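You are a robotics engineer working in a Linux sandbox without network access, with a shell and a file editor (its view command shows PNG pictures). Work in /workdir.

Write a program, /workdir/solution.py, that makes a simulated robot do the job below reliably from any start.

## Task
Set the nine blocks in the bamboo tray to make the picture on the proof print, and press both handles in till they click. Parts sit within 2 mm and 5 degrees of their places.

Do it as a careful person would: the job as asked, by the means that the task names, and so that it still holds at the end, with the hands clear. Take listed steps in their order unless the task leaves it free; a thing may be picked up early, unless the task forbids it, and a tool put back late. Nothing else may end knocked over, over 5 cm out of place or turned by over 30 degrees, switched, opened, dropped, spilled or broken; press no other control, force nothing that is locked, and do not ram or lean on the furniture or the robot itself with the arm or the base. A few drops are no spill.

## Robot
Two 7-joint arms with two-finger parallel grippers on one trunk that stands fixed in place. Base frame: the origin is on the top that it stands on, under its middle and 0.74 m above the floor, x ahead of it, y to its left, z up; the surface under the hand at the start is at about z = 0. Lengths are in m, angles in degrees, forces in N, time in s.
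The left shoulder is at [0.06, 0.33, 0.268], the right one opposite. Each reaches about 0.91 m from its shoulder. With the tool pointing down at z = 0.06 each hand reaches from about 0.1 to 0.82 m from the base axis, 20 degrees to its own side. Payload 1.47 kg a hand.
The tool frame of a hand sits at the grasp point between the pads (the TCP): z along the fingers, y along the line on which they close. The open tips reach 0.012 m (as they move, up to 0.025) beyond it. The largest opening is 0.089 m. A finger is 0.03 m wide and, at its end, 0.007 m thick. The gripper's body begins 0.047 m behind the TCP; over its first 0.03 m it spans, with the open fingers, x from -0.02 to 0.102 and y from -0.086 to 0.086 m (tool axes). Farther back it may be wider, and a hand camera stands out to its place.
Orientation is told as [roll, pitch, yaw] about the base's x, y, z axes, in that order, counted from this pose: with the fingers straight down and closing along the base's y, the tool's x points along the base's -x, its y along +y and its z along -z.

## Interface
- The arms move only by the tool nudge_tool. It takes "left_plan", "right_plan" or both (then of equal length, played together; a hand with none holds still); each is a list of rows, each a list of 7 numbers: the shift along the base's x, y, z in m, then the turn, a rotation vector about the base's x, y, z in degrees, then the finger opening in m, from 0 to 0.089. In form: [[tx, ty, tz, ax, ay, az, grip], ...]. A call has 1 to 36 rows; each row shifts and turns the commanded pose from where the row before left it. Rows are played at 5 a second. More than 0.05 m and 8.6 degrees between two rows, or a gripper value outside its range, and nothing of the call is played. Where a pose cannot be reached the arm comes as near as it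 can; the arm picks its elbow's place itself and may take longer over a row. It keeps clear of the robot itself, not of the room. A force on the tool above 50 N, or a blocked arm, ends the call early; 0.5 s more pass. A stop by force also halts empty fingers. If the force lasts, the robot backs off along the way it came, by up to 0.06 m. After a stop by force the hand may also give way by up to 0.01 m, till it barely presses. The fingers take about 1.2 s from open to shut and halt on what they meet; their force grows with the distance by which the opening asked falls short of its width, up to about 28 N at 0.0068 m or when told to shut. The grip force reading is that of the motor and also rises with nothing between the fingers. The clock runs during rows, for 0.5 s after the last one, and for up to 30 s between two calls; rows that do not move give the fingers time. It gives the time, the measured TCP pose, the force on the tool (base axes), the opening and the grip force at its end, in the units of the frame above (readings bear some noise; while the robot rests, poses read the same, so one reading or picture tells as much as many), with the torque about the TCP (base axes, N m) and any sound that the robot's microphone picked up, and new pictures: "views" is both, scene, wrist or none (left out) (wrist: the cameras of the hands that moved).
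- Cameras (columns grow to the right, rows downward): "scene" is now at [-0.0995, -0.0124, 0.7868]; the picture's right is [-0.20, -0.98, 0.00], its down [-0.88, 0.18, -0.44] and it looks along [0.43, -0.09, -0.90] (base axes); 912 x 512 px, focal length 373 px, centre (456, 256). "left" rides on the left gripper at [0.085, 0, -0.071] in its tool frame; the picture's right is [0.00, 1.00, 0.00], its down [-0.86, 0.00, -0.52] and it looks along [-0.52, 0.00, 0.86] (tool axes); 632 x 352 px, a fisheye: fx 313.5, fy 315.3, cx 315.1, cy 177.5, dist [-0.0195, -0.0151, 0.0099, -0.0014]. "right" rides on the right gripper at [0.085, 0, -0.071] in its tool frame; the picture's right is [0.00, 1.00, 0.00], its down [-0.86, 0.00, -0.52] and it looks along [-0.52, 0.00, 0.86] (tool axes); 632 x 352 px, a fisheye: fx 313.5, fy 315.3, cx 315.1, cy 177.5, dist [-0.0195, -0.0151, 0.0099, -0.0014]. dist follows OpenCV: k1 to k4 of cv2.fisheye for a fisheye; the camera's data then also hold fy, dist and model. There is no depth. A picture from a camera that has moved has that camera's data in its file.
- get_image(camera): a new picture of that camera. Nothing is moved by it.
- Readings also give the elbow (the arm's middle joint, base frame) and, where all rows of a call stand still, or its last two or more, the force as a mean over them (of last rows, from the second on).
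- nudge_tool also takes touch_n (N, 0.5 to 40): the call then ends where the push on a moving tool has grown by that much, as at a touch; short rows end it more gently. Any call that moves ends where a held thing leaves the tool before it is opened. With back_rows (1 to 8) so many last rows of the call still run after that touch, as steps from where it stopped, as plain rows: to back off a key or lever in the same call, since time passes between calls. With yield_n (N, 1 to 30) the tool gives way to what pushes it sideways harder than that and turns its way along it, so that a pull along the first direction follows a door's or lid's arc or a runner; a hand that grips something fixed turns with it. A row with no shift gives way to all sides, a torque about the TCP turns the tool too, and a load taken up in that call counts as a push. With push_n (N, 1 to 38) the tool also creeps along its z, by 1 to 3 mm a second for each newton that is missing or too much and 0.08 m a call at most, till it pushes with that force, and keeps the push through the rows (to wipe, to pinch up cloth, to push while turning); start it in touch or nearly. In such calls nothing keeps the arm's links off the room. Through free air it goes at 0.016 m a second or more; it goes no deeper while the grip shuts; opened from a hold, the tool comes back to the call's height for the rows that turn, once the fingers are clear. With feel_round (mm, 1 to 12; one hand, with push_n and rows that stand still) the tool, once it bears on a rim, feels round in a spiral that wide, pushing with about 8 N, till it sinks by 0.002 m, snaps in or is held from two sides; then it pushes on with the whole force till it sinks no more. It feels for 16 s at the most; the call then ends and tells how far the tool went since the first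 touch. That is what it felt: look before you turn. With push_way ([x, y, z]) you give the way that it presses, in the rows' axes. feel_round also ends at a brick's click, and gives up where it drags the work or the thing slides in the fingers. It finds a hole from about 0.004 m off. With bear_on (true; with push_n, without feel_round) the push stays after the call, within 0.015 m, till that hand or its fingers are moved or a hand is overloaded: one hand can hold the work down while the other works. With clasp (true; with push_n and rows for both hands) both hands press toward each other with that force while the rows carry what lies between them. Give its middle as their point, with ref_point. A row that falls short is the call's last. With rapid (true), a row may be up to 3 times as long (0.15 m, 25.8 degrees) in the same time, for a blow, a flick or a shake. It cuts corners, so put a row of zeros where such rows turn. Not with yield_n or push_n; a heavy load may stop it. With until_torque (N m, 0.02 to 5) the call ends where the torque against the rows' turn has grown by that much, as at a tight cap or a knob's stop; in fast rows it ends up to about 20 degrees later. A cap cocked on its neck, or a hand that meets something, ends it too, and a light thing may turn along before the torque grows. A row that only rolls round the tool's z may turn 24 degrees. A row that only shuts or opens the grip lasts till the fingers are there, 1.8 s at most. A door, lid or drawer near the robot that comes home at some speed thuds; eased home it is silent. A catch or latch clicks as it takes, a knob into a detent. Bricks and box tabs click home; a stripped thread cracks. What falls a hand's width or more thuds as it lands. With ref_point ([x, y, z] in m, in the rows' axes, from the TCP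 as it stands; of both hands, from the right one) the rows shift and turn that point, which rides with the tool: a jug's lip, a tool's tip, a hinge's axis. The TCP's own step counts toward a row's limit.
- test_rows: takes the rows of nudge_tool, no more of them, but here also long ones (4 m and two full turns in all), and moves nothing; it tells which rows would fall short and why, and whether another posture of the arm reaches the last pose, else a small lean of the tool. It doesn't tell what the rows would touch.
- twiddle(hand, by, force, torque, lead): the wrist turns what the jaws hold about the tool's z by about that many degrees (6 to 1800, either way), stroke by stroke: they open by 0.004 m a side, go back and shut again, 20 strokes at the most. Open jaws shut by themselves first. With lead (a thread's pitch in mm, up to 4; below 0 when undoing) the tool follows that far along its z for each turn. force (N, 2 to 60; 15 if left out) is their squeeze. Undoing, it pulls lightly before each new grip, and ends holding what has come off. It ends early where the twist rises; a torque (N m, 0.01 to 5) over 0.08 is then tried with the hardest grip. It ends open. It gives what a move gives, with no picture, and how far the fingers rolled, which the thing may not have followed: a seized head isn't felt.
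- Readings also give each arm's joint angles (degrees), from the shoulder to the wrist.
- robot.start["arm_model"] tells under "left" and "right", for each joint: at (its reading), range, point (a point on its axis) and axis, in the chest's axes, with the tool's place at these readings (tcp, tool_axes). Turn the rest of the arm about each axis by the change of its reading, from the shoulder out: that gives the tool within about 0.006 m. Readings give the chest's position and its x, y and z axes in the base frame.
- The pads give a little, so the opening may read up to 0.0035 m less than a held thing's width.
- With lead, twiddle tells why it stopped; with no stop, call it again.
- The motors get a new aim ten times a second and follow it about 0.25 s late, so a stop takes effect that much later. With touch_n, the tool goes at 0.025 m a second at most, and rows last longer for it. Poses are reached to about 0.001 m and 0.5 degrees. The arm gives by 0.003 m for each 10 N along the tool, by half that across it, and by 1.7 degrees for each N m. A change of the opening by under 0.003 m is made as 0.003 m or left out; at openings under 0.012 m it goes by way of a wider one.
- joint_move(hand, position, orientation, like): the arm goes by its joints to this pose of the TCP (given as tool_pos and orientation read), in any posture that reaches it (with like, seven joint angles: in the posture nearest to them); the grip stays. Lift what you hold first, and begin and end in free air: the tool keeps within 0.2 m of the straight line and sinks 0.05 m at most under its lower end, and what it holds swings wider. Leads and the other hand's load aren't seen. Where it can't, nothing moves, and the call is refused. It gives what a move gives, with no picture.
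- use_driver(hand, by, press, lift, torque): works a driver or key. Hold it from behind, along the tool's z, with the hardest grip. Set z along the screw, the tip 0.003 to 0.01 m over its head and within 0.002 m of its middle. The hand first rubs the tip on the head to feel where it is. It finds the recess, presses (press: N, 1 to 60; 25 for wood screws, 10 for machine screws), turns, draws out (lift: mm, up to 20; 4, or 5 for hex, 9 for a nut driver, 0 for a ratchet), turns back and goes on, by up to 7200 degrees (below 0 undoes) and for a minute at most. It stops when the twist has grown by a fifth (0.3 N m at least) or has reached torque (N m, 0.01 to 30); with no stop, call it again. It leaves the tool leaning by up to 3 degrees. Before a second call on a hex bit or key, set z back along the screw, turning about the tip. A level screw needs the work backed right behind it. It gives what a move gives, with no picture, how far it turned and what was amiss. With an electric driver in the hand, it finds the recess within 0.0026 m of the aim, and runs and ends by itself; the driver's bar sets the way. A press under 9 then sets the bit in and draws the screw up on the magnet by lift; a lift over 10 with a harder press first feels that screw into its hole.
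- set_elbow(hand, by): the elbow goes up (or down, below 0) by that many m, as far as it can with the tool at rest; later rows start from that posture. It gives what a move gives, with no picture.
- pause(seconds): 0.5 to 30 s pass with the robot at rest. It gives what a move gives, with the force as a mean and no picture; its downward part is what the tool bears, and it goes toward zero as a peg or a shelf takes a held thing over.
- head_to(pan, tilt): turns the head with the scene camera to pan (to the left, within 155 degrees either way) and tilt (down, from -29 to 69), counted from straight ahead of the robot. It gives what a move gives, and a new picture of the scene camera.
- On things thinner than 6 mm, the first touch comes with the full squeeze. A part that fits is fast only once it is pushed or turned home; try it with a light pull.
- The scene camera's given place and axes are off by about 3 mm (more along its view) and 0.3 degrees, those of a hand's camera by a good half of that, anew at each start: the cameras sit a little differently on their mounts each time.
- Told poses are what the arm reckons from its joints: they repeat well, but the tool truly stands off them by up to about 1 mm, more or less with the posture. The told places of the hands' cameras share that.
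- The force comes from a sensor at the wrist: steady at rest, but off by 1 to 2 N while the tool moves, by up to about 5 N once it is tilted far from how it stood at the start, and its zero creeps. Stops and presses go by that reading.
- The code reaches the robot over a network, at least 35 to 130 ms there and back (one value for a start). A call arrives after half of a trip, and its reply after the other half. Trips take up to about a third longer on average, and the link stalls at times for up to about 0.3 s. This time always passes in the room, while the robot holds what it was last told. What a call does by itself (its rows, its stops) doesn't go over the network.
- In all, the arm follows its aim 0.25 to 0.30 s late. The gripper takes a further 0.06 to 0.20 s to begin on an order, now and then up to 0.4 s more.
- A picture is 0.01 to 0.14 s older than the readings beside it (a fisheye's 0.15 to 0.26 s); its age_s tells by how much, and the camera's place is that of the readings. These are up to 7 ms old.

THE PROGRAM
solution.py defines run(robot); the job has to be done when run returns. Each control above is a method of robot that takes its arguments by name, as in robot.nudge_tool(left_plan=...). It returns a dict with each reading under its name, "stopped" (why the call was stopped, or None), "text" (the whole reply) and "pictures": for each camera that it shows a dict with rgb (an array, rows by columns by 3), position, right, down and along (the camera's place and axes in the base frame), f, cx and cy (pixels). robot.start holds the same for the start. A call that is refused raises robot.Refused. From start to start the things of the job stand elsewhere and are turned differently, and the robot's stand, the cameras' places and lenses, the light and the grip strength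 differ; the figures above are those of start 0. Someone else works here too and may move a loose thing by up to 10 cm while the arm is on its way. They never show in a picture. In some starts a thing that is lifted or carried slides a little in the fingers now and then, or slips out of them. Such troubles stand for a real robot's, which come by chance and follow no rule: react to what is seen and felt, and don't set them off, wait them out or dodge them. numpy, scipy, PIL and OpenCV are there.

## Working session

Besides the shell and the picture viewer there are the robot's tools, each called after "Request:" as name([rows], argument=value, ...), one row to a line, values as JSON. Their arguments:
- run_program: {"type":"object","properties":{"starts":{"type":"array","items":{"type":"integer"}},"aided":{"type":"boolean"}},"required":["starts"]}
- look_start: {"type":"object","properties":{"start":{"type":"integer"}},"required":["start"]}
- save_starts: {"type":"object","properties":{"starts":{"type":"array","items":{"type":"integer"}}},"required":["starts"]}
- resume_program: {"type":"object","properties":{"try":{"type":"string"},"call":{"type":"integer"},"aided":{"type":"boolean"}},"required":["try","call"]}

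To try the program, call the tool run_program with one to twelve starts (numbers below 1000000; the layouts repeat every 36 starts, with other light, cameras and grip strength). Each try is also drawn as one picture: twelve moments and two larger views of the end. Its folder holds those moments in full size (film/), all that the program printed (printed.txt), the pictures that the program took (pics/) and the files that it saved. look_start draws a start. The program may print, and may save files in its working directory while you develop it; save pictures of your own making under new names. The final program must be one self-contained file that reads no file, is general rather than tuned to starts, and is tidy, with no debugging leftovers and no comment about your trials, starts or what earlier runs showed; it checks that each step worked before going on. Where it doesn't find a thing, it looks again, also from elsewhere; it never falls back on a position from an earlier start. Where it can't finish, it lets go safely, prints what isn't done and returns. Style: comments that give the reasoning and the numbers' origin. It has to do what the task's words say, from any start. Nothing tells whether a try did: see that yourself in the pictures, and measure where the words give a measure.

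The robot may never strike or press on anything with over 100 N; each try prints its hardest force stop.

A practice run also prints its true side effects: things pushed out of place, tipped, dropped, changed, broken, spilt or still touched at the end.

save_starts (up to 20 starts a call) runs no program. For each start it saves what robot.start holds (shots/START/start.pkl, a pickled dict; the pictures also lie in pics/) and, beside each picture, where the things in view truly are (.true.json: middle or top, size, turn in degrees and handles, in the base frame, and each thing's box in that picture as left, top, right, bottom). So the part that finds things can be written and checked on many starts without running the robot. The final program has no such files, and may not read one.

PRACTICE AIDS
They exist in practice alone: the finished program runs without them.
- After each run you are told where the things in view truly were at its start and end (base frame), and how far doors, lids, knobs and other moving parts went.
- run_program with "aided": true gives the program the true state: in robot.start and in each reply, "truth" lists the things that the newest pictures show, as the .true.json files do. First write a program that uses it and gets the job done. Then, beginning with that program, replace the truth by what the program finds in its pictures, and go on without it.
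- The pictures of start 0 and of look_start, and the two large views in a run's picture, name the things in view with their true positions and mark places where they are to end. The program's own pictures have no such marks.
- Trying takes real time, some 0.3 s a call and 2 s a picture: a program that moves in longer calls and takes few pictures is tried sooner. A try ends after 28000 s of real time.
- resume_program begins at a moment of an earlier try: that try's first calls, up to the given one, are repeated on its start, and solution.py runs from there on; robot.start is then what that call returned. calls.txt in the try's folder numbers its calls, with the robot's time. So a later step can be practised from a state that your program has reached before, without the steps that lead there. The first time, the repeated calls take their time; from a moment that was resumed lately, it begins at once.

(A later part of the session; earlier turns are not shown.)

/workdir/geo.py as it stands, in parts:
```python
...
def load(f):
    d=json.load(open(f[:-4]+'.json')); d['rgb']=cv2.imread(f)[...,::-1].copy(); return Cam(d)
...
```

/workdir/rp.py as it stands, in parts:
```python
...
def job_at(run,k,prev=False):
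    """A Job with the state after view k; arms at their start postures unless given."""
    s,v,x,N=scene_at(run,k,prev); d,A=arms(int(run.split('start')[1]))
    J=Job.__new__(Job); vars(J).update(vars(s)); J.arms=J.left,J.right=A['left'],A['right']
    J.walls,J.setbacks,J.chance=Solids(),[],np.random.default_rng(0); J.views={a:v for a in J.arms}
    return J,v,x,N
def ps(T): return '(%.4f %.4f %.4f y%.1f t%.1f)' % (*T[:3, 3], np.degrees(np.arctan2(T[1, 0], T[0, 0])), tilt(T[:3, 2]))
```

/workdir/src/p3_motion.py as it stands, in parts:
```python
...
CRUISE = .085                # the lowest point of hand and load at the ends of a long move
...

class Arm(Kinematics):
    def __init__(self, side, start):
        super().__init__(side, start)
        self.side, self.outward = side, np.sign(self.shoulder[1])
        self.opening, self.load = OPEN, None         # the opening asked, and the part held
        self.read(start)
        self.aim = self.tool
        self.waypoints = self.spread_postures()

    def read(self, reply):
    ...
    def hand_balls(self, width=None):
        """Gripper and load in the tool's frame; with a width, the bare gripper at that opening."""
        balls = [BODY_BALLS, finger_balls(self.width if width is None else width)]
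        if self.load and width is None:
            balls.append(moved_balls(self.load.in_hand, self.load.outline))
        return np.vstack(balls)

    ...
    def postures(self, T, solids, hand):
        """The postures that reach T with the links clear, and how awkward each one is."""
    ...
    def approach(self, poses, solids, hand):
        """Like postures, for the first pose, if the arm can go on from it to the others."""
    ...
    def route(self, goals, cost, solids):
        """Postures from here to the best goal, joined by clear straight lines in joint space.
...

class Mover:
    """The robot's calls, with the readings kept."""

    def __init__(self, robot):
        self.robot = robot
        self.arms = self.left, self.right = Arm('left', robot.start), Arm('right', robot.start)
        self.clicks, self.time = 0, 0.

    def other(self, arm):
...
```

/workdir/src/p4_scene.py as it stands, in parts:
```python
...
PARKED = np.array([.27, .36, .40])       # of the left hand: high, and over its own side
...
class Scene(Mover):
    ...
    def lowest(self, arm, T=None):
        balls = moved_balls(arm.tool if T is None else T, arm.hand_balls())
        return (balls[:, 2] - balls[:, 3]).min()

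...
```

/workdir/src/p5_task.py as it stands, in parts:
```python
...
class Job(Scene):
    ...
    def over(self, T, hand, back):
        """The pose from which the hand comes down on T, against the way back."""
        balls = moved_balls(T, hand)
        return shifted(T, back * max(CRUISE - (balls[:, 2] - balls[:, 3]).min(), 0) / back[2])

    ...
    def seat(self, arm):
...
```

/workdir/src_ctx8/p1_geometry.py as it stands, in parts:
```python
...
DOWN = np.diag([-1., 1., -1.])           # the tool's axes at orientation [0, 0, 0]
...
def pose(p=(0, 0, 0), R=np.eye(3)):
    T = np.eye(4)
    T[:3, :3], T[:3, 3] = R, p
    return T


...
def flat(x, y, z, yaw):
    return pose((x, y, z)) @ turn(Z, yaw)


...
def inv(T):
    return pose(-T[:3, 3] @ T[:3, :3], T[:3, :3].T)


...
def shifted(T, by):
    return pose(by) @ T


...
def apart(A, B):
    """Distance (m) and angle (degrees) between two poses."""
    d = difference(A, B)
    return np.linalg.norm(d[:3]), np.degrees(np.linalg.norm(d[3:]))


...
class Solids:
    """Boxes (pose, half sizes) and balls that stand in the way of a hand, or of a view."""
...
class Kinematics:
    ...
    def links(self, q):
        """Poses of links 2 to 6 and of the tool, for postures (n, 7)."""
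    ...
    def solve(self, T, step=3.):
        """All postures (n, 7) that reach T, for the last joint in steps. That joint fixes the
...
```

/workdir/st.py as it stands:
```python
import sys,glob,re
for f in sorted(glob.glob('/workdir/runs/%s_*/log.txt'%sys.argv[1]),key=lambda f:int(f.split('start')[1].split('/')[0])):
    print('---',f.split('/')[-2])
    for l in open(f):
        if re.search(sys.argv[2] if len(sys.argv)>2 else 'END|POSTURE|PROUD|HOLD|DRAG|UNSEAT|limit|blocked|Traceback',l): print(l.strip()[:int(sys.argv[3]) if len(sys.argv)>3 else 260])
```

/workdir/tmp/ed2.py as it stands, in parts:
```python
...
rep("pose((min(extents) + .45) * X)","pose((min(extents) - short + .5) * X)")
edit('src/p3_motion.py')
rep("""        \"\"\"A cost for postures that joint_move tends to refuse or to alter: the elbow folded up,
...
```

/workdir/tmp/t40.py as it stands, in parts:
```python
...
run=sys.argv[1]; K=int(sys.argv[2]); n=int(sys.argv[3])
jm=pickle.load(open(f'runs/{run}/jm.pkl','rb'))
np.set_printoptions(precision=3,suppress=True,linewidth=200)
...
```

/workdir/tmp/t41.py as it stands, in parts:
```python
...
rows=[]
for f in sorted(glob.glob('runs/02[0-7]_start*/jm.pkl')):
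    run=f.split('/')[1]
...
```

```bash
cd /workdir && python3 st.py 028 'END|POSTURE|DRAG|UNSEAT|blocked' 330 | cut -c1-330; sed -i 's#runs/02\[0-7\]_start#runs/028_start#' tmp/t41.py; OMP_NUM_THREADS=1 python3 tmp/t41.py | sed -n '2,12p;/028_/p'
```

```text
--- 028_start36
1130.2 END views 81 real 1829 {'fingers missed block': 1, 'joint_move was refused: it fou': 3, 'no clear way for right arm': 9}
--- 028_start39
911.8 END views 71 real 1545 {'left arm has no posture for it': 1}
--- 028_start44
941.1 END views 78 real 1592 {'left arm has no posture for it': 1, 'joint_move was refused: it fou': 1, 'no clear way for right arm': 1}
--- 028_start46
571.3   POSTURE 389 right from [13.7, 0.4, 23.6, 138.4, 0.1, 41.4, -50.6] like [-34.  -1.  52. 139.   0.  42.  22.] got [4.3, -0.4, 13.4, 139.2, -0.4, 42.0, 22.2] 2.4s
1065.4 END views 86 real 1723 {'block slipped out of fingers': 3, 'right arm did not come out as ': 1, 'no clear way for right arm': 1}
--- 028_start47
1004.8 END views 82 real 1615 {'block slipped out of fingers': 2, 'joint_move was refused: it fou': 1, 'no clear way for right arm': 1}
--- 028_start48
1020.5 END views 81 real 1646 {'block slipped out of fingers': 2, 'no clear way for right arm': 1}
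--- 028_start49
898.3 END views 69 real 1491 {}
--- 028_start50
1095.0 END views 99 real 1749 {'block slipped out of fingers': 4, 'a finger landed on something b': 1, 'handle slipped out of fingers': 1}
--- 028_start51
881.6 END views 73 real 1479 {'no clear way for right arm': 1}
--- 028_start69
1248.5 END views 94 real 2007 {'block slipped out of fingers': 2, 'block that lies face down slip': 1, 'no clear way for right arm': 3, 'left arm has no posture for it': 1}
--- 028_start74
1004.4 END views 78 real 1666 {'joint_move was refused: it fou': 1, 'right arm did not come out as ': 1, 'no clear way for right arm': 2}
--- 028_start92
993.1 END views 76 real 1654 {'block that lies face down is n': 1, 'right arm has no posture for i': 1, 'no clear way for right arm': 1}
1530
|J2|
    0.00.. 20.00 n   406 refused    0  elbow off>3cm   1 >6cm   0 >12cm   0
   20.00.. 30.00 n   288 refused    2  elbow off>3cm   0 >6cm   0 >12cm   0
   30.00.. 40.00 n   382 refused    2  elbow off>3cm   1 >6cm   1 >12cm   0
   40.00.. 50.00 n   342 refused    2  elbow off>3cm   3 >6cm   0 >12cm   0
   50.00.. 60.00 n   112 refused    0  elbow off>3cm   1 >6cm   1 >12cm   0
J6
  -100.00..-80.00 n     5 refused    0  elbow off>3cm   0 >6cm   0 >12cm   0
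  -80.00..-60.00 n   169 refused    0  elbow off>3cm   0 >6cm   0 >12cm   0
  -60.00..-30.00 n   321 refused    6  elbow off>3cm   1 >6cm   1 >12cm   0
028_start39 33 right [-75 -53  89  98 -85 -12 100] [-59 -51  53 112 -38  47 104] [-45 -38  52 109 -57  59 115] 0.08 
028_start44 24 right [  13  -33  -28  155  117  -18 -156] [  19  -30  -69  152  166  -51 -166] [  26  -45  -69  154  153  -56 -146] 0.07 
```

```bash
cd /workdir && grep -B3 -A3 'no clear way\|missed' runs/028_start36/log.txt | cut -c1-190 | head -70; grep -B4 -A4 'finger landed' runs/028_start50/log.txt | cut -c1-220
```

```text
 199.7   CALL 120 nudge_tool ["right hand out of reach, approached as far as the arm can: row 3 (row 3: the arm would meet the robot's body; short by 0.008 m and 1.0 degrees)"] None [0.2701,
 200.9 view 23 call 122 right eye [-0.033 -0.25   0.171] 0.2s
 200.9   close_on right blue (-0.0098 -0.2013 0.0066 y150.3 t0.9) err -0.8 0.7 0.6 yaw -0.7 tilt 0 cost 96 yaw -0 lean 12 at [-0.    -0.005  0.024] open 0.060
 207.1   TROUBLE the fingers missed the block in row 1, column 1
 209.2 == PICK orange
 226.8 view 24 call 136 left eye [0.152 0.051 0.183] 0.3s MOVED 7 board(0.2605 -0.3365 0.0210 y-90.0 t0.0)
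 230.2 view 25 call 139 left eye [0.167 0.044 0.141] 0.3s
--
 539.5 view 57 call 363 right eye [-0.139 -0.184  0.157] 0.3s
 542.8 view 58 call 366 right eye [-0.13  -0.189  0.109] 0.3s
 542.8   close_on right blue (-0.0279 -0.2449 0.0060 y151.9 t0.2) err -0.9 0.1 -0.0 yaw -0.1 tilt 0 cost 136 yaw -90 lean 12 at [ 0.013 -0.     0.024] open 0.060
 551.7   TROUBLE no clear way for the right arm
 551.7   SET ASIDE blue
 551.7   TROUBLE no clear way for the right arm
 551.7   TROUBLE no clear way for the right arm
 551.7   TROUBLE no clear way for the right arm
 591.5 == PICK blue
 603.3 view 59 call 379 right eye [-0.048 -0.236  0.205] 0.3s
 606.6 view 60 call 382 right eye [-0.019 -0.242  0.156] 0.1s
 606.6   close_on right blue (-0.0435 -0.2370 0.0062 y151.8 t1.0) err -0.5 0.0 0.2 yaw -0.2 tilt 0 cost 232 yaw 90 lean 24 at [0.018 0.    0.025] open 0.060
 614.8   TROUBLE no clear way for the right arm
 614.8   SET ASIDE blue
 614.8   TROUBLE no clear way for the right arm
 614.8   TROUBLE no clear way for the right arm
 614.8   TROUBLE no clear way for the right arm
 654.6 == PICK blue
 654.6   REFUSED 391 right it found no way there; from [25.4, -42.9, 101.4, 130.1, -146.9, -69.7, -50.0] like [  59.  -40.   57.  160. -137.  -54.   18.]
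 654.6   TROUBLE joint_move was refused: it found no way there; nothing moved
--
 866.3   handed; width 0.0141 F [ 0.2 -0.3 -0.1]
 872.6 view 70 call 510 left eye [0.369 0.06  0.21 ] 0.1s
 879.4   touch z 0.0815 off [-0.8 -0.2  0.8  0.2  0.  -0. ] F [-0.2 -0.6 -0.2] True
 879.4   TROUBLE no clear way for the right arm
 887.9 view 71 call 519 right eye [ 0.343 -0.113  0.194] 0.1s
 889.3 view 72 call 521 left eye [0.368 0.057 0.152] 0.1s
 889.3   in hand change [-1.4 -1.9  2.4 -0.   0.3  0. ] err -1.9 2.4 -3.2 yaw 0.2 tilt 0 tray (0.2648 -0.0493 0.0255 y-89.8 t0.2)
--
1016.0 == INSPECT
1028.7 view 81 call 614 right eye [ 0.353 -0.031  0.27 ] 0.3s
1125.0   PROUD [0.1 0.  0.  0.2 0.4 0.2 0.3 0.4 0.6]
1130.2 END views 81 real 1829 {'fingers missed block': 1, 'joint_move was refused: it fou': 3, 'no clear way for right arm': 9}
 734.0 == PICK handle 1
 750.6 view 77 call 521 right eye [ 0.307 -0.467  0.171] 0.6s
 754.0 view 78 call 524 right eye [ 0.308 -0.463  0.123] 0.5s
 754.0   close_on right handle 1 (0.3887 -0.3859 0.0133 y137.6 t87.0) err -1.3 -2.9 0.3 yaw 47.6 tilt 85 cost 20 yaw 45 lean 90 at [-0.021  0.015  0.016] open 0.030
 757.2   TROUBLE a finger landed on something beside the handle 1
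 759.9 == PICK handle 2
 773.8 view 79 call 533 right eye [ 0.193 -0.081  0.178] 0.5s MOVED 10 handle 2(0.1399 -0.1141 0.0124 y136.4 t89.9)err 0.9 -1.1 -0.6 yaw -77.6 tilt 89
 777.0 view 80 call 536 right eye [ 0.19  -0.083  0.139] 0.3s
 777.0   close_on right handle 2 (0.1390 -0.1137 0.0138 y136.4 t102.0) err 0.0 -0.7 0.8 yaw -77.6 tilt 89 cost 20 yaw 135 lean 90 at [0.021 0.015 0.016] open 0.030
--
 986.7   SEAT handle 1 err 1.3 -0.2 -0.7 yaw 0.3 tilt 0
 987.7 == INSPECT
 996.6 view 99 call 685 right eye [0.251 0.083 0.27 ] 0.2s
1087.9   PROUD [ 1.   0.5 -0.2  0.5 -0.1 -0.6  0.2 -0.  -0.5]
1095.0 END views 99 real 1749 {'block slipped out of fingers': 4, 'a finger landed on something b': 1, 'handle slipped out of fingers': 1}
```

```bash
cd /workdir && awk '$1>170 && $1<212 || $1>520 && $1<720' runs/028_start36/log.txt | cut -c1-330; grep -h "== PICK blue" -A12 runs/02[013]_start0/log.txt | grep -E "close_on|TROUBLE|CALL" | cut -c1-200 | head
```

```text
 175.0   touch z 0.0544 off [ 0.3  0.1 -1.2 -0.3 -0.3  0.2] F [-0.3  0.4 -0.1] True
 176.2 view 20 call 103 right eye [ 0.265 -0.074  0.123] 0.3s
 176.2   in hand change [ 1.5 -0.1 -1.7 -0.   0.1  0.1] err -0.8 -0.4 1.1 yaw -0.2 tilt 0 tray (0.2644 -0.0488 0.0267 y-90.2 t0.1)
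 176.2   OFF [-0.62  0.1   1.16  0.39  0.21  0.02]
 182.6   touch z 0.0516 off [-0.2  0.1 -3.9  0.1 -0.   0.1] F [0.1 0.4 0.5] True
 185.8   SEAT green err -0.4 1.1 -0.2 yaw -0.2 tilt 0
 186.9 view 21 call 112 right eye [ 0.265 -0.074  0.15 ] 0.3s
 188.7 == PICK blue
 197.5 view 22 call 119 right eye [-0.025 -0.238  0.195] 0.3s
 199.7   CALL 120 nudge_tool ["right hand out of reach, approached as far as the arm can: row 3 (row 3: the arm would meet the robot's body; short by 0.008 m and 1.0 degrees)"] None [0.2701, 0.3596, 0.4002] [0.0003, -0.1883, 0.0874]
 200.9 view 23 call 122 right eye [-0.033 -0.25   0.171] 0.2s
 200.9   close_on right blue (-0.0098 -0.2013 0.0066 y150.3 t0.9) err -0.8 0.7 0.6 yaw -0.7 tilt 0 cost 96 yaw -0 lean 12 at [-0.    -0.005  0.024] open 0.060
 207.1   TROUBLE the fingers missed the block in row 1, column 1
 209.2 == PICK orange
 528.3 view 56 call 358 right eye [-0.084 -0.158  0.174] 1.0s MOVED 47 blue(-0.0276 -0.2444 0.0062 y151.8 t0.4)err -0.6 0.6 0.2 yaw -0.2 tilt 0
 528.3   REFUSED 359 right it found no way there; from [68.6, -28.4, 35.5, 161.6, -157.5, -45.3, 113.9] like [  59.  -30.   67.  154. -153.  -54.  130.]
 528.3   TROUBLE joint_move was refused: it found no way there; nothing moved
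 539.5 view 57 call 363 right eye [-0.139 -0.184  0.157] 0.3s
 542.8 view 58 call 366 right eye [-0.13  -0.189  0.109] 0.3s
 542.8   close_on right blue (-0.0279 -0.2449 0.0060 y151.9 t0.2) err -0.9 0.1 -0.0 yaw -0.1 tilt 0 cost 136 yaw -90 lean 12 at [ 0.013 -0.     0.024] open 0.060
 551.7   TROUBLE no clear way for the right arm
 551.7   SET ASIDE blue
 551.7   TROUBLE no clear way for the right arm
 551.7   TROUBLE no clear way for the right arm
 551.7   TROUBLE no clear way for the right arm
 591.5 == PICK blue
 603.3 view 59 call 379 right eye [-0.048 -0.236  0.205] 0.3s
 606.6 view 60 call 382 right eye [-0.019 -0.242  0.156] 0.1s
 606.6   close_on right blue (-0.0435 -0.2370 0.0062 y151.8 t1.0) err -0.5 0.0 0.2 yaw -0.2 tilt 0 cost 232 yaw 90 lean 24 at [0.018 0.    0.025] open 0.060
 614.8   TROUBLE no clear way for the right arm
 614.8   SET ASIDE blue
 614.8   TROUBLE no clear way for the right arm
 614.8   TROUBLE no clear way for the right arm
 614.8   TROUBLE no clear way for the right arm
 654.6 == PICK blue
 654.6   REFUSED 391 right it found no way there; from [25.4, -42.9, 101.4, 130.1, -146.9, -69.7, -50.0] like [  59.  -40.   57.  160. -137.  -54.   18.]
 654.6   TROUBLE joint_move was refused: it found no way there; nothing moved
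 665.3 view 61 call 395 right eye [-0.116 -0.289  0.176] 0.3s
 668.4 view 62 call 398 right eye [-0.118 -0.289  0.129] 0.2s
 668.4   close_on right blue (-0.0767 -0.2175 0.0064 y151.4 t0.9) err -0.7 0.5 0.4 yaw -0.6 tilt 0 cost 0 yaw -0 lean 0 at [0.    0.    0.022] open 0.060
 686.8 view 63 call 409 right eye [0.407 0.011 0.182] 0.3s
 686.8   in hand change [ 0.   0.4 -0.5  0.1  0.7 -0.2] err 0.4 -0.0 0.1 yaw 0.3 tilt 1 tray (0.2642 -0.0501 0.0262 y-90.1 t0.3)
 694.0   touch z 0.0567 off [ 0.4 -0.2  2.5 -0.  -0.1  0.1] F [-0.1 -0.5  0.4] True
 695.1 view 64 call 416 right eye [0.409 0.008 0.125] 0.4s
 695.1   in hand change [ 0.5 -0.3  0.5 -0.  -1.6  0. ] err 0.1 -0.5 0.2 yaw -0.1 tilt 2 tray (0.2642 -0.0499 0.0263 y-90.1 t0.2)
 695.1   OFF [ 0.54  2.53 -0.6   0.02 -1.45 -0.05]
 701.1   touch z 0.0542 off [ 0.2 -0.3 -1.9 -0.  -0.3 -0.1] F [-0.4 -0.1 -0.2] True
 704.5   SEAT blue err -1.7 -0.0 -0.8 yaw -0.1 tilt 0
 705.7 view 65 call 425 right eye [0.407 0.01  0.155] 0.1s
 707.0 == INSPECT
 710.6 view 66 call 429 right eye [ 0.35 -0.08  0.27] 0.3s
 174.9   close_on right blue (-0.0098 -0.2024 0.0059 y150.6 t0.2) err 0.2 -0.4 -0.1 yaw -0.4 tilt 0 cost 136 yaw -90 lean 12 at [ 0.013 -0.     0.024] open 0.060
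```

View /workdir/runs/028_start36/film.png

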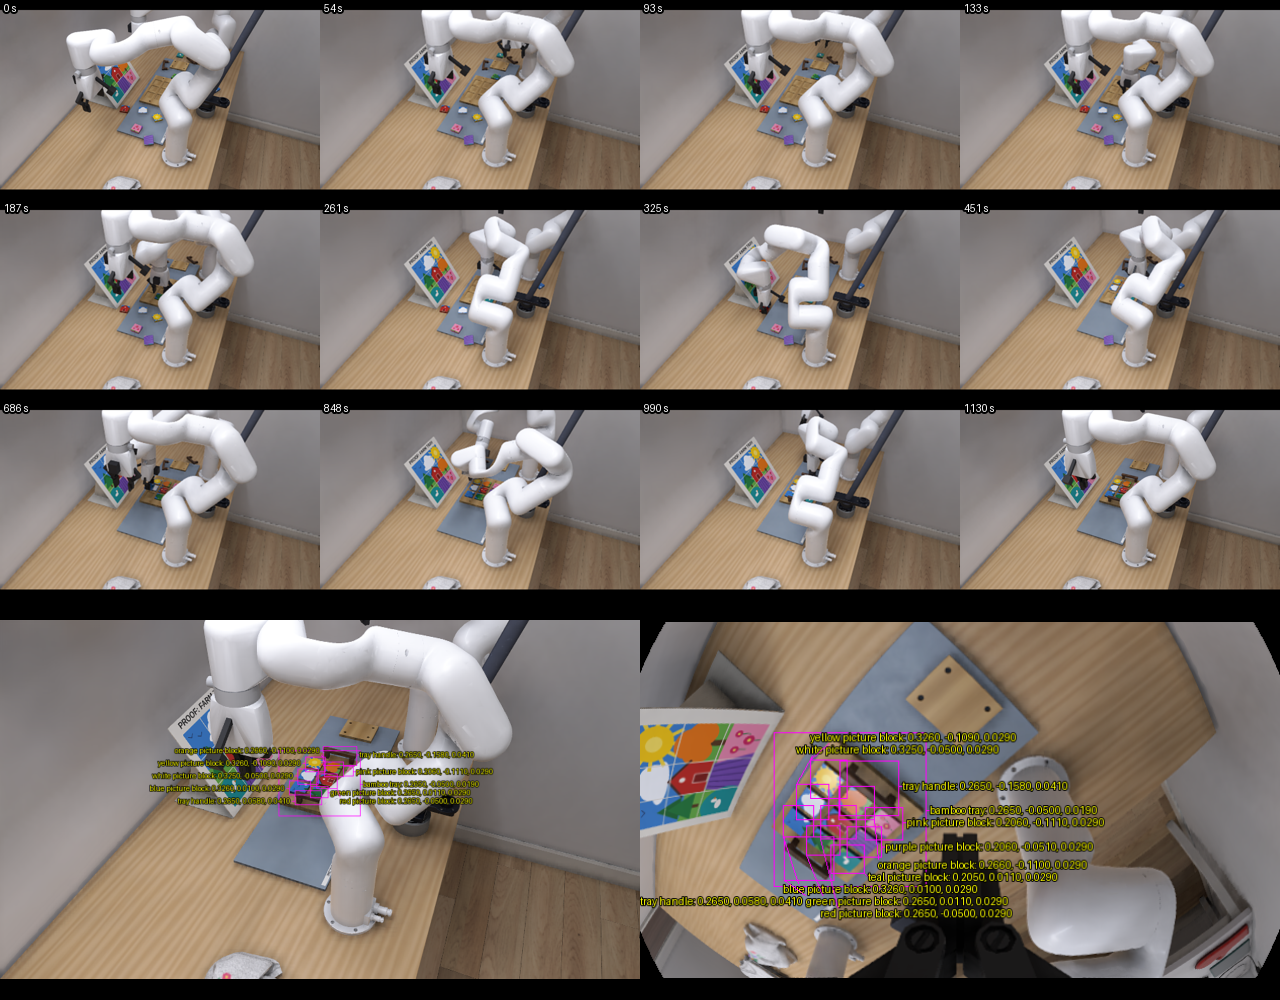

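```bash
cd /workdir && cat > tmp/t46.py <<'E'
import sys; sys.path.insert(0,'.')
import vt
from rp import *
import importlib
src=open('src/p3_motion.py').read()
ns={}; exec(src[src.index('class Arm'):src.index('class Mover')],globals(),ns); Arm.spread_postures=ns['Arm'].spread_postures
run='028_start36'
jm=pickle.load(open(f'runs/{run}/jm.pkl','rb'))
for k in (58,60,62):
    j,v,x,N=job_at(run,k); a=j.right; b=N['blue']
    cands=[np.array(g) for h,q0,l,g,st,dt in jm if h=='right' and g is not None]+[np.array(q0) for h,q0,l,g,st,dt in jm if h=='right' and q0 is not None]
    q=min(cands,key=lambda q:sum(np.array(apart(a.links(q)[-1][0],x['tool']))*(1,.002)))
    j.left.tool=flat(*PARKED,0)@pose(R=DOWN); j.left.q=j.left.postures(j.left.tool,Solids(),j.left.hand_balls())[0][0]
    T=x['tool']@pose(.03*Z); a.width=.046; b.in_hand=inv(T)@b.pose; a.load=b; a.tool=T
    back=-T[:3,2]; U=shifted(T,back*(CRUISE-j.lowest(a,T))/back[2]); Q=a.solve(U,2); a.q=Q[np.abs(Q-q).max(1).argmin()]; a.tool=U
    print(k,np.round(q),np.round(a.q),ps(U))
    room=j.room(a); seat=b.seats[0]; G=j.tray.pose@seat@inv(b.in_hand)
    g,c=a.approach([j.over(G,a.hand_balls(),Z),G],room,a.hand_balls())
    a.trail=np.zeros((0,7))
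    t=time.time()
    try: print(np.round(a.route(g,c,room)))
    except Trouble as e: print(e)
    print('%.1fs'%(time.time()-t))
E
OMP_NUM_THREADS=1 python3 tmp/t46.py
```

```text
58 [  58.  -26.   72.  150. -155.  -53.  136.] [  60.  -31.   66.  153. -154.  -56.  130.] (-0.0553 -0.2294 0.1158 y151.7 t167.6)
no clear way for the right arm
5.2s
60 [  33.  -40.   95.  139. -149.  -65.  -50.] [  33.  -36.   92.  139. -151.  -65.  -52.] (-0.0862 -0.2083 0.1189 y-27.0 t158.2)
no clear way for the right arm
5.3s
62 [  74.  -30.   47.  158. -149.  -49.   34.] [  72.  -29.   50.  156. -150.  -49.   36.] (-0.0779 -0.2155 0.1144 y-118.5 t178.7)
[[  72.  -29.   50.  156. -150.  -49.   36.]
 [  59.  -11.  -10.  144. -164.  -52.   18.]
 [  74.   30.  -32.  100. -160.  -54. -146.]]
0.5s
```

```bash
cd /workdir && ls && wc -l src/*.py && cat src/p1_geometry.py
```

```text
build.py
dev.py
ed.py
exp0.py
exp1.py
exp10.py
exp11.py
exp2.py
exp3.py
exp4.py
exp5.py
exp6.py
exp7.py
exp8.py
exp9.py
explib.py
geo.py
lib0.py
mk.sh
mont.py
pics
rp.py
runs
shots
solution.py
src
src_ctx3
src_ctx4
src_ctx5
src_ctx6
src_ctx7
src_ctx8
st.py
start0
survey.py
survey2.py
sv.py
t_all.py
t_b1.py
t_b2.py
t_b3.py
t_c1.py
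t_c2.py
t_c3.py
t_carve.py
t_cast.py
t_f1.py
t_f2.py
t_f3.py
t_h1.py
t_h2.py
t_kin.py
t_motion.py
t_o.py
t_plan.py
t_print.py
t_rect.py
t_rep.py
t_s.py
t_s2.py
t_s3.py
tmp
vt.py
   317 src/p1_geometry.py
   658 src/p2_vision.py
   248 src/p3_motion.py
   316 src/p4_scene.py
   592 src/p5_task.py
  2131 total
import collections
import contextlib
import copy
import functools
import itertools
import re

import cv2
import numpy as np
from scipy.sparse.csgraph import dijkstra
from scipy.spatial.distance import cdist
from scipy.spatial.transform import Rotation

# ------------------------------------------------------------------------------------------
# The parts, in m, as measured in rectified close-up pictures
# ------------------------------------------------------------------------------------------
BLOCK = np.array([.023, .023, .006])     # half sizes; a block's frame is at its middle, with the
#                                          picture on +z, its right along +x and its top along +y
FACE = .0228                             # half width of that picture
TRAY = np.array([.124, .098, .008])      # half sizes; the tray's frame is on its top face
POCKET, PITCH, POCKET_DEPTH = .0236, .060, .004          # half width: 0.6 mm of play a side
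HOLE_X, HOLE_Y, HOLE_R = .108, .040, .00425
BOARD = np.array([.350, .125, .0055])    # half sizes; the board's frame is on top of the holder,
HOLDER = np.array([.0445, .054, .005])   # a plate with four holes near the board's +x end
HOLDER_AT, HOLDER_HOLE_X = .290, .028
BOARD_TOP = 2 * BOARD[2]
HOLDER_TOP, TRAY_TOP = BOARD_TOP + 2 * HOLDER[2], BOARD_TOP + 2 * TRAY[2]
# The print is a square card that leans back; its frame is at the middle of its picture.
TILE, CARD, CARD_ABOVE, PRINT_HEIGHT, PRINT_SLOPE = .082, .150, .011, .124, 60
# A handle's frame is at its middle, y along the bar, z up when it stands.
BAR_AT, BAR, BAR_ROUND = np.array([0, 0, .0155]), np.array([.007, .052, .0065]), .002
POST_Z, POST = -.0025, np.array([.0068, .0068, .0115])
PEG_R, PEG_LENGTH, HANDLE_FOOT = .004, .008, -.022
LOOSE_DEPTH = .007                       # how far the pegs go in before the catch resists

X, Y, Z = np.eye(3)
DOWN = np.diag([-1., 1., -1.])           # the tool's axes at orientation [0, 0, 0]


# ------------------------------------------------------------------------------------------
# Poses (4 x 4 matrices) and solids
# ------------------------------------------------------------------------------------------
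def pose(p=(0, 0, 0), R=np.eye(3)):
    T = np.eye(4)
    T[:3, :3], T[:3, 3] = R, p
    return T


def turn(axis, degrees):
    """A pose that only turns about an axis through the origin."""
    return pose(R=Rotation.from_rotvec(np.radians(degrees) * np.asarray(axis, float)).as_matrix())


def flat(x, y, z, yaw):
    return pose((x, y, z)) @ turn(Z, yaw)


def levelled(T, z):
    return flat(*T[:2, 3], z, np.degrees(np.arctan2(T[1, 0], T[0, 0])))


def squared(R):
    """The nearest pose that is made of quarter turns."""
    return pose(R=max(Rotation.create_group('O').as_matrix(), key=lambda Q: (Q * R).sum()))


def inv(T):
    return pose(-T[:3, 3] @ T[:3, :3], T[:3, :3].T)


def apply(T, points):
    """Points (n, 3) under one pose, or under each of a stack of poses."""
    return np.asarray(points) @ np.swapaxes(T[..., :3, :3], -1, -2) + (
        T[:3, 3] if T.ndim == 2 else T[..., None, :3, 3])


def shifted(T, by):
    return pose(by) @ T


def varied(T, x):
    """T shifted by x[:3] and turned about its own origin by the rotation vector x[3:] (rad)."""
    return pose(T[:3, 3] + x[:3], Rotation.from_rotvec(x[3:]).as_matrix() @ T[:3, :3])


def difference(A, B):
    """The x for which varied(A, x) is B."""
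    return np.r_[B[:3, 3] - A[:3, 3], Rotation.from_matrix(B[:3, :3] @ A[:3, :3].T).as_rotvec()]


def apart(A, B):
    """Distance (m) and angle (degrees) between two poses."""
    d = difference(A, B)
    return np.linalg.norm(d[:3]), np.degrees(np.linalg.norm(d[3:]))


def tilt(axis):
    """Degrees between a unit vector and straight up."""
    return np.degrees(np.arccos(np.clip(axis[2], -1, 1)))


def unit(v):
    return v / np.maximum(np.linalg.norm(v, axis=-1, keepdims=True), 1e-12)


def lattice(*axes):
    return np.array(list(itertools.product(*axes)), float)


def ball_row(a, b, radius, n):
    return np.c_[np.linspace(a, b, n), np.full(n, radius)]


def dots(points):
    """Points as balls (x, y, z, radius) of no size."""
    return np.c_[points, np.zeros(len(points))]


def moved_balls(T, balls):
    centres = apply(T, balls[:, :3])
    return np.concatenate([centres, np.broadcast_to(balls[:, 3:], centres.shape[:-1] + (1,))], -1)


def moved_boxes(T, boxes):
    return [(T @ at, half) for at, half in boxes]


class Solids:
    """Boxes (pose, half sizes) and balls that stand in the way of a hand, or of a view."""

    def __init__(self, boxes=(), balls=()):
        self.boxes, self.balls = list(boxes), np.reshape(balls, (-1, 4))
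        poses = np.reshape([inv(T) for T, _ in self.boxes], (-1, 4, 4))
        self.into = poses[:, :3].transpose(2, 1, 0).reshape(4, 3 * len(poses))
        self.half = np.reshape([half for _, half in self.boxes], (-1, 3)).T

    def __add__(self, other):
        return Solids(self.boxes + other.boxes, np.vstack([self.balls, other.balls]))

    def local(self, points):
        """The points in the frame of each box, as (points, 3, boxes)."""
        return (points @ self.into[:3] + self.into[3]).reshape(len(points), *self.half.shape)

    def gap(self, balls):
        """The least distance to any solid, for each set (..., n, 4) of balls."""
        every = balls.reshape(-1, 4)
        d = np.abs(self.local(every[:, :3])) - self.half
        to_boxes = np.sqrt((np.maximum(d, 0) ** 2).sum(1)) + np.minimum(d.max(1), 0)
        to_balls = cdist(every[:, :3], self.balls[:, :3]) - self.balls[:, 3]
        least = np.minimum(to_boxes.min(1, initial=1), to_balls.min(1, initial=1))
        return (least - every[:, 3]).reshape(balls.shape[:-1]).min(-1)

    def headroom(self, points):
        """How far each set (..., n, 3) of points could sink before it meets a level box."""
        local = self.local(points.reshape(-1, 3))
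        over = (np.abs(local[:, :2]) < self.half[:2]).all(1)
        return np.where(over, local[:, 2] - self.half[2], 1).reshape(*points.shape[:-2], -1).min(-1)

    def hide(self, eye, points):
        """For each point: does the line from the eye to it pass through a solid?"""
        start = self.local(eye[None])
        way = self.local(points) - start + 1e-12
        a, b = (-self.half - start) / way, (self.half - start) / way
        enters, leaves = np.minimum(a, b).max(1), np.maximum(a, b).min(1)
        to = self.balls[:, :3] - eye
        along = unit(points - eye) @ to.T
        near = np.clip(along, 0, np.linalg.norm(points - eye, axis=1, keepdims=True))
        return (((enters < leaves) & (enters < 1) & (leaves > 0)).any(1)
                | ((to ** 2).sum(1) - 2 * near * along + near ** 2 < self.balls[:, 3] ** 2).any(1))


# ------------------------------------------------------------------------------------------
# The robot's shape and kinematics
# ------------------------------------------------------------------------------------------
# Link offsets: robot.start["arm_model"] wound back to all joints at zero, where the axes
# are z, y, z, y, z, y, z. The left arm counts its z joints the other way round.
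UPPER, FORE, WRIST = np.array([[.0525, 0, .293], [-.0775, 0, .3425], [-.076, 0, .2468]])
FLIP = np.diag([-1., -1., 1.])
CAMERA_AT = np.array([.085, 0, -.071])                   # in the tool's frame
CAMERA_AXES = np.array([[0, 1, 0], [-.8564, 0, -.5163], [-.5163, 0, .8564]]).T

# Outlines as balls (x, y, z, radius), laid over side views of the robot. These are links 2 to 6
# of the right arm, each in its own frame; the left arm is its mirror image.
LINK_BALLS = [
    np.vstack([ball_row((0, .07, 0), (0, .07, .11), .049, 3), [[0, .03, 0, .05], [0, .02, .115, .05]]]),
    np.vstack([ball_row((0, 0, .16), (.015, 0, .225), .048, 2), [[.0525, .005, .293, .054]]]),
    np.vstack([ball_row((0, -.075, 0), (-.0775, -.075, .085), .049, 3),
               ball_row((-.0775, -.025, .085), (-.0775, 0, .145), .048, 2)]),
    np.vstack([ball_row((0, 0, -.15), (0, -.015, -.11), .043, 2),
               ball_row((0, -.05, -.07), (0, -.058, 0), .037, 3)]),
    np.vstack([ball_row((-.076, 0, .075), (-.076, 0, -.015), .043, 4),
               [[-.035, 0, .01, .045], [0, 0, 0, .038]]])]
BODY_BALLS = np.vstack([ball_row((0, -.032, -.068), (0, .032, -.068), .027, 4),
                        ball_row((0, -.022, -.100), (0, .022, -.100), .035, 3),
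                        ball_row((0, -.014, -.135), (0, .014, -.135), .040, 2),
                        ball_row((-.043, 0, -.092), (-.043, 0, -.110), .019, 2),
                        ball_row((.048, 0, -.113), (.072, 0, -.098), .012, 3),
                        [[.093, 0, -.081, .021]]])
# The mast between the arms: a foot, a bracket that juts forward and a pole that leans back.
MAST = Solids([(pose((-.016, 0, .096)), np.array([.094, .026, .014]))],
              np.vstack([ball_row((0, 0, 0), (0, 0, .035), .053, 3),
                         ball_row((0, 0, .1), (-.16, 0, .72), .024, 26),
                         ball_row((-.15, 0, .72), (-.12, 0, .85), .085, 3)]))


def tip_reach(width):
    """How far the finger tips stand beyond the TCP (touched down on the table at each opening)."""
    return float(np.interp(width, [0, .014, .030, .046, .058, .070, .089],
                           [.0250, .0252, .0250, .0235, .0215, .0188, .0123]))


def finger_boxes(width):
    """The fingers in the tool's frame: a thin end, and a thicker part 8 mm farther back."""
    tip = tip_reach(width)
    return [box for s in (-1, 1) for box in (
        (pose((0, s * (width / 2 + .0035), tip - .020)), np.array([.015, .0035, .020])),
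        (pose((0, s * (width / 2 + .0060), tip - .026)), np.array([.015, .0060, .018])))]


def finger_balls(width):
    """Points on the fingers' edges, and balls on their linkages, in the tool's frame."""
    tip, inner = tip_reach(width), width / 2
    across = np.linspace(-.015, .015, 7)
    points = np.vstack([lattice(across[1:-1], (inner, inner + .007), [tip]),
                        lattice(across[::6], (inner, inner + .007), [tip - .002]),
                        lattice(across[::2], (inner, inner + .012), tip - np.array([.009, .02, .035]))])
    knuckle = (0, np.interp(width, [.014, .059, .089], [.046, .064, .074]),
               np.interp(width, [.014, .059, .089], [-.046, -.056, -.067]))
    one = np.vstack([dots(points), ball_row((0, inner + .009, tip - .05), knuckle, .014, 3)])
    return np.vstack([one, one * [1, -1, 1, 1]])


def axis_turns(axis, angles):
    """A stack of rotation matrices about the y (1) or z (2) axis."""
    i, j = (2, 0) if axis == 1 else (0, 1)
    R = np.zeros((len(angles), 3, 3))
    R[:, axis, axis] = 1
    R[:, i, i] = R[:, j, j] = np.cos(angles)
    R[:, j, i] = np.sin(angles)
    R[:, i, j] = -R[:, j, i]
    return R


def stacked(p, R):
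    T = np.tile(np.eye(4), (len(R), 1, 1))
    T[:, :3, :3], T[:, :3, 3] = R, p
    return T


class Kinematics:
    """One arm. Joint angles are in degrees, as the robot reads them."""

    def __init__(self, side, start):
        model = start['arm_model'][side]
        self.shoulder = np.add(start['chest position'], model['point'][0])
        self.signs = np.where(np.arange(7) % 2 == 0, np.sign(model['axis'][0][2]), 1.)
        self.low, self.high = np.array(model['range']).T
        self.link_balls = [balls * [1, self.signs[0], 1, 1] for balls in LINK_BALLS]

    def links(self, q):
        """Poses of links 2 to 6 and of the tool, for postures (n, 7)."""
        a = np.radians(np.atleast_2d(q) * self.signs).T
        R = list(itertools.accumulate((axis_turns(2 - j % 2, a[j]) for j in range(7)), np.matmul))
        elbow = self.shoulder + R[2] @ UPPER
        wrist = elbow + R[3] @ FORE
        return [stacked(p, r) for p, r in (
            (self.shoulder, R[1]), (self.shoulder, R[2]), (elbow, R[3]), (wrist, R[4]),
            (wrist, R[5]), (wrist + R[5] @ WRIST, R[6] @ FLIP))]

    def solve(self, T, step=3.):
        """All postures (n, 7) that reach T, for the last joint in steps. That joint fixes the
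        wrist point, its distance the elbow angle, and the right angle between the fifth and
        the sixth axis the elbow's swivel (two ways); the shoulder can follow in two ways."""
        a7 = np.radians(np.arange(self.low[6] + 1, self.high[6], step))
        R6 = T[:3, :3] @ FLIP @ axis_turns(2, -a7)
        reach = T[:3, 3] - R6 @ WRIST - self.shoulder
        upper, fore = np.linalg.norm(UPPER), np.linalg.norm(FORE)
        bend = ((reach ** 2).sum(1) - upper ** 2 - fore ** 2) / (2 * upper * fore)
        a4 = (np.arccos(np.clip(bend, -1, 1)) + np.arctan2(UPPER[0], UPPER[2])
              - np.arctan2(FORE[0], FORE[2]))
        R4 = axis_turns(1, a4)
        local = UPPER + R4 @ FORE
        lean = np.arctan2(local[:, 0], local[:, 2])[:, None]
        n, sixth = unit(reach), R6[:, :, 1]
        c = (n * sixth).sum(1)
        e = unit(sixth - c[:, None] * n)
        k = -c / np.sqrt(1 - c ** 2 + 1e-12) / np.tan(a4 - lean[:, 0])
        possible = (np.abs(bend) < 1) & (np.abs(k) < 1)
        found = []
        for swivel in (-1, 1):
            m = k[:, None] * e + swivel * np.sqrt(np.clip(1 - k ** 2, 0, 1))[:, None] * np.cross(n, e)
            R3 = np.stack([np.sin(lean) * n + np.cos(lean) * m, np.cross(n, m),
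                           np.cos(lean) * n - np.sin(lean) * m], -1)
            R = np.swapaxes(R3 @ R4, 1, 2) @ R6
            a5, a6 = np.arctan2(-R[:, 0, 1], R[:, 1, 1]), np.arctan2(-R[:, 2, 0], R[:, 2, 2])
            for s in (-1, 1):
                a = np.c_[np.arctan2(s * R3[:, 1, 2], s * R3[:, 0, 2]),
                          s * np.arccos(np.clip(R3[:, 2, 2], -1, 1)),
                          np.arctan2(s * R3[:, 2, 1], -s * R3[:, 2, 0]), a4, a5, a6, a7]
                found.append(np.degrees(a[possible]) * self.signs)
        q = np.vstack(found)
        return q[self.slack(q) > 0]

    def slack(self, q):
        """Degrees to the nearest joint limit."""
        return np.minimum(q - self.low, self.high - q).min(-1)

    def arm_balls(self, q):
        """The moving links as balls (postures, balls, 4), and the tool's poses."""
        *links, tool = self.links(q)
        return np.concatenate([moved_balls(*pair) for pair in zip(links, self.link_balls)], 1), tool

    def column_balls(self):
        """The column that carries the shoulder, all as wide as its flange, and the plugs at its back."""
        foot = self.shoulder * [1, 1, 0]
        return np.vstack([ball_row(foot, foot + .17 * Z, .064, 7), ball_row(foot + .2 * Z, self.shoulder, .049, 3),
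                          ball_row(foot + [-.05, 0, .02], foot + [-.08, 0, .02], .032, 2)])
```

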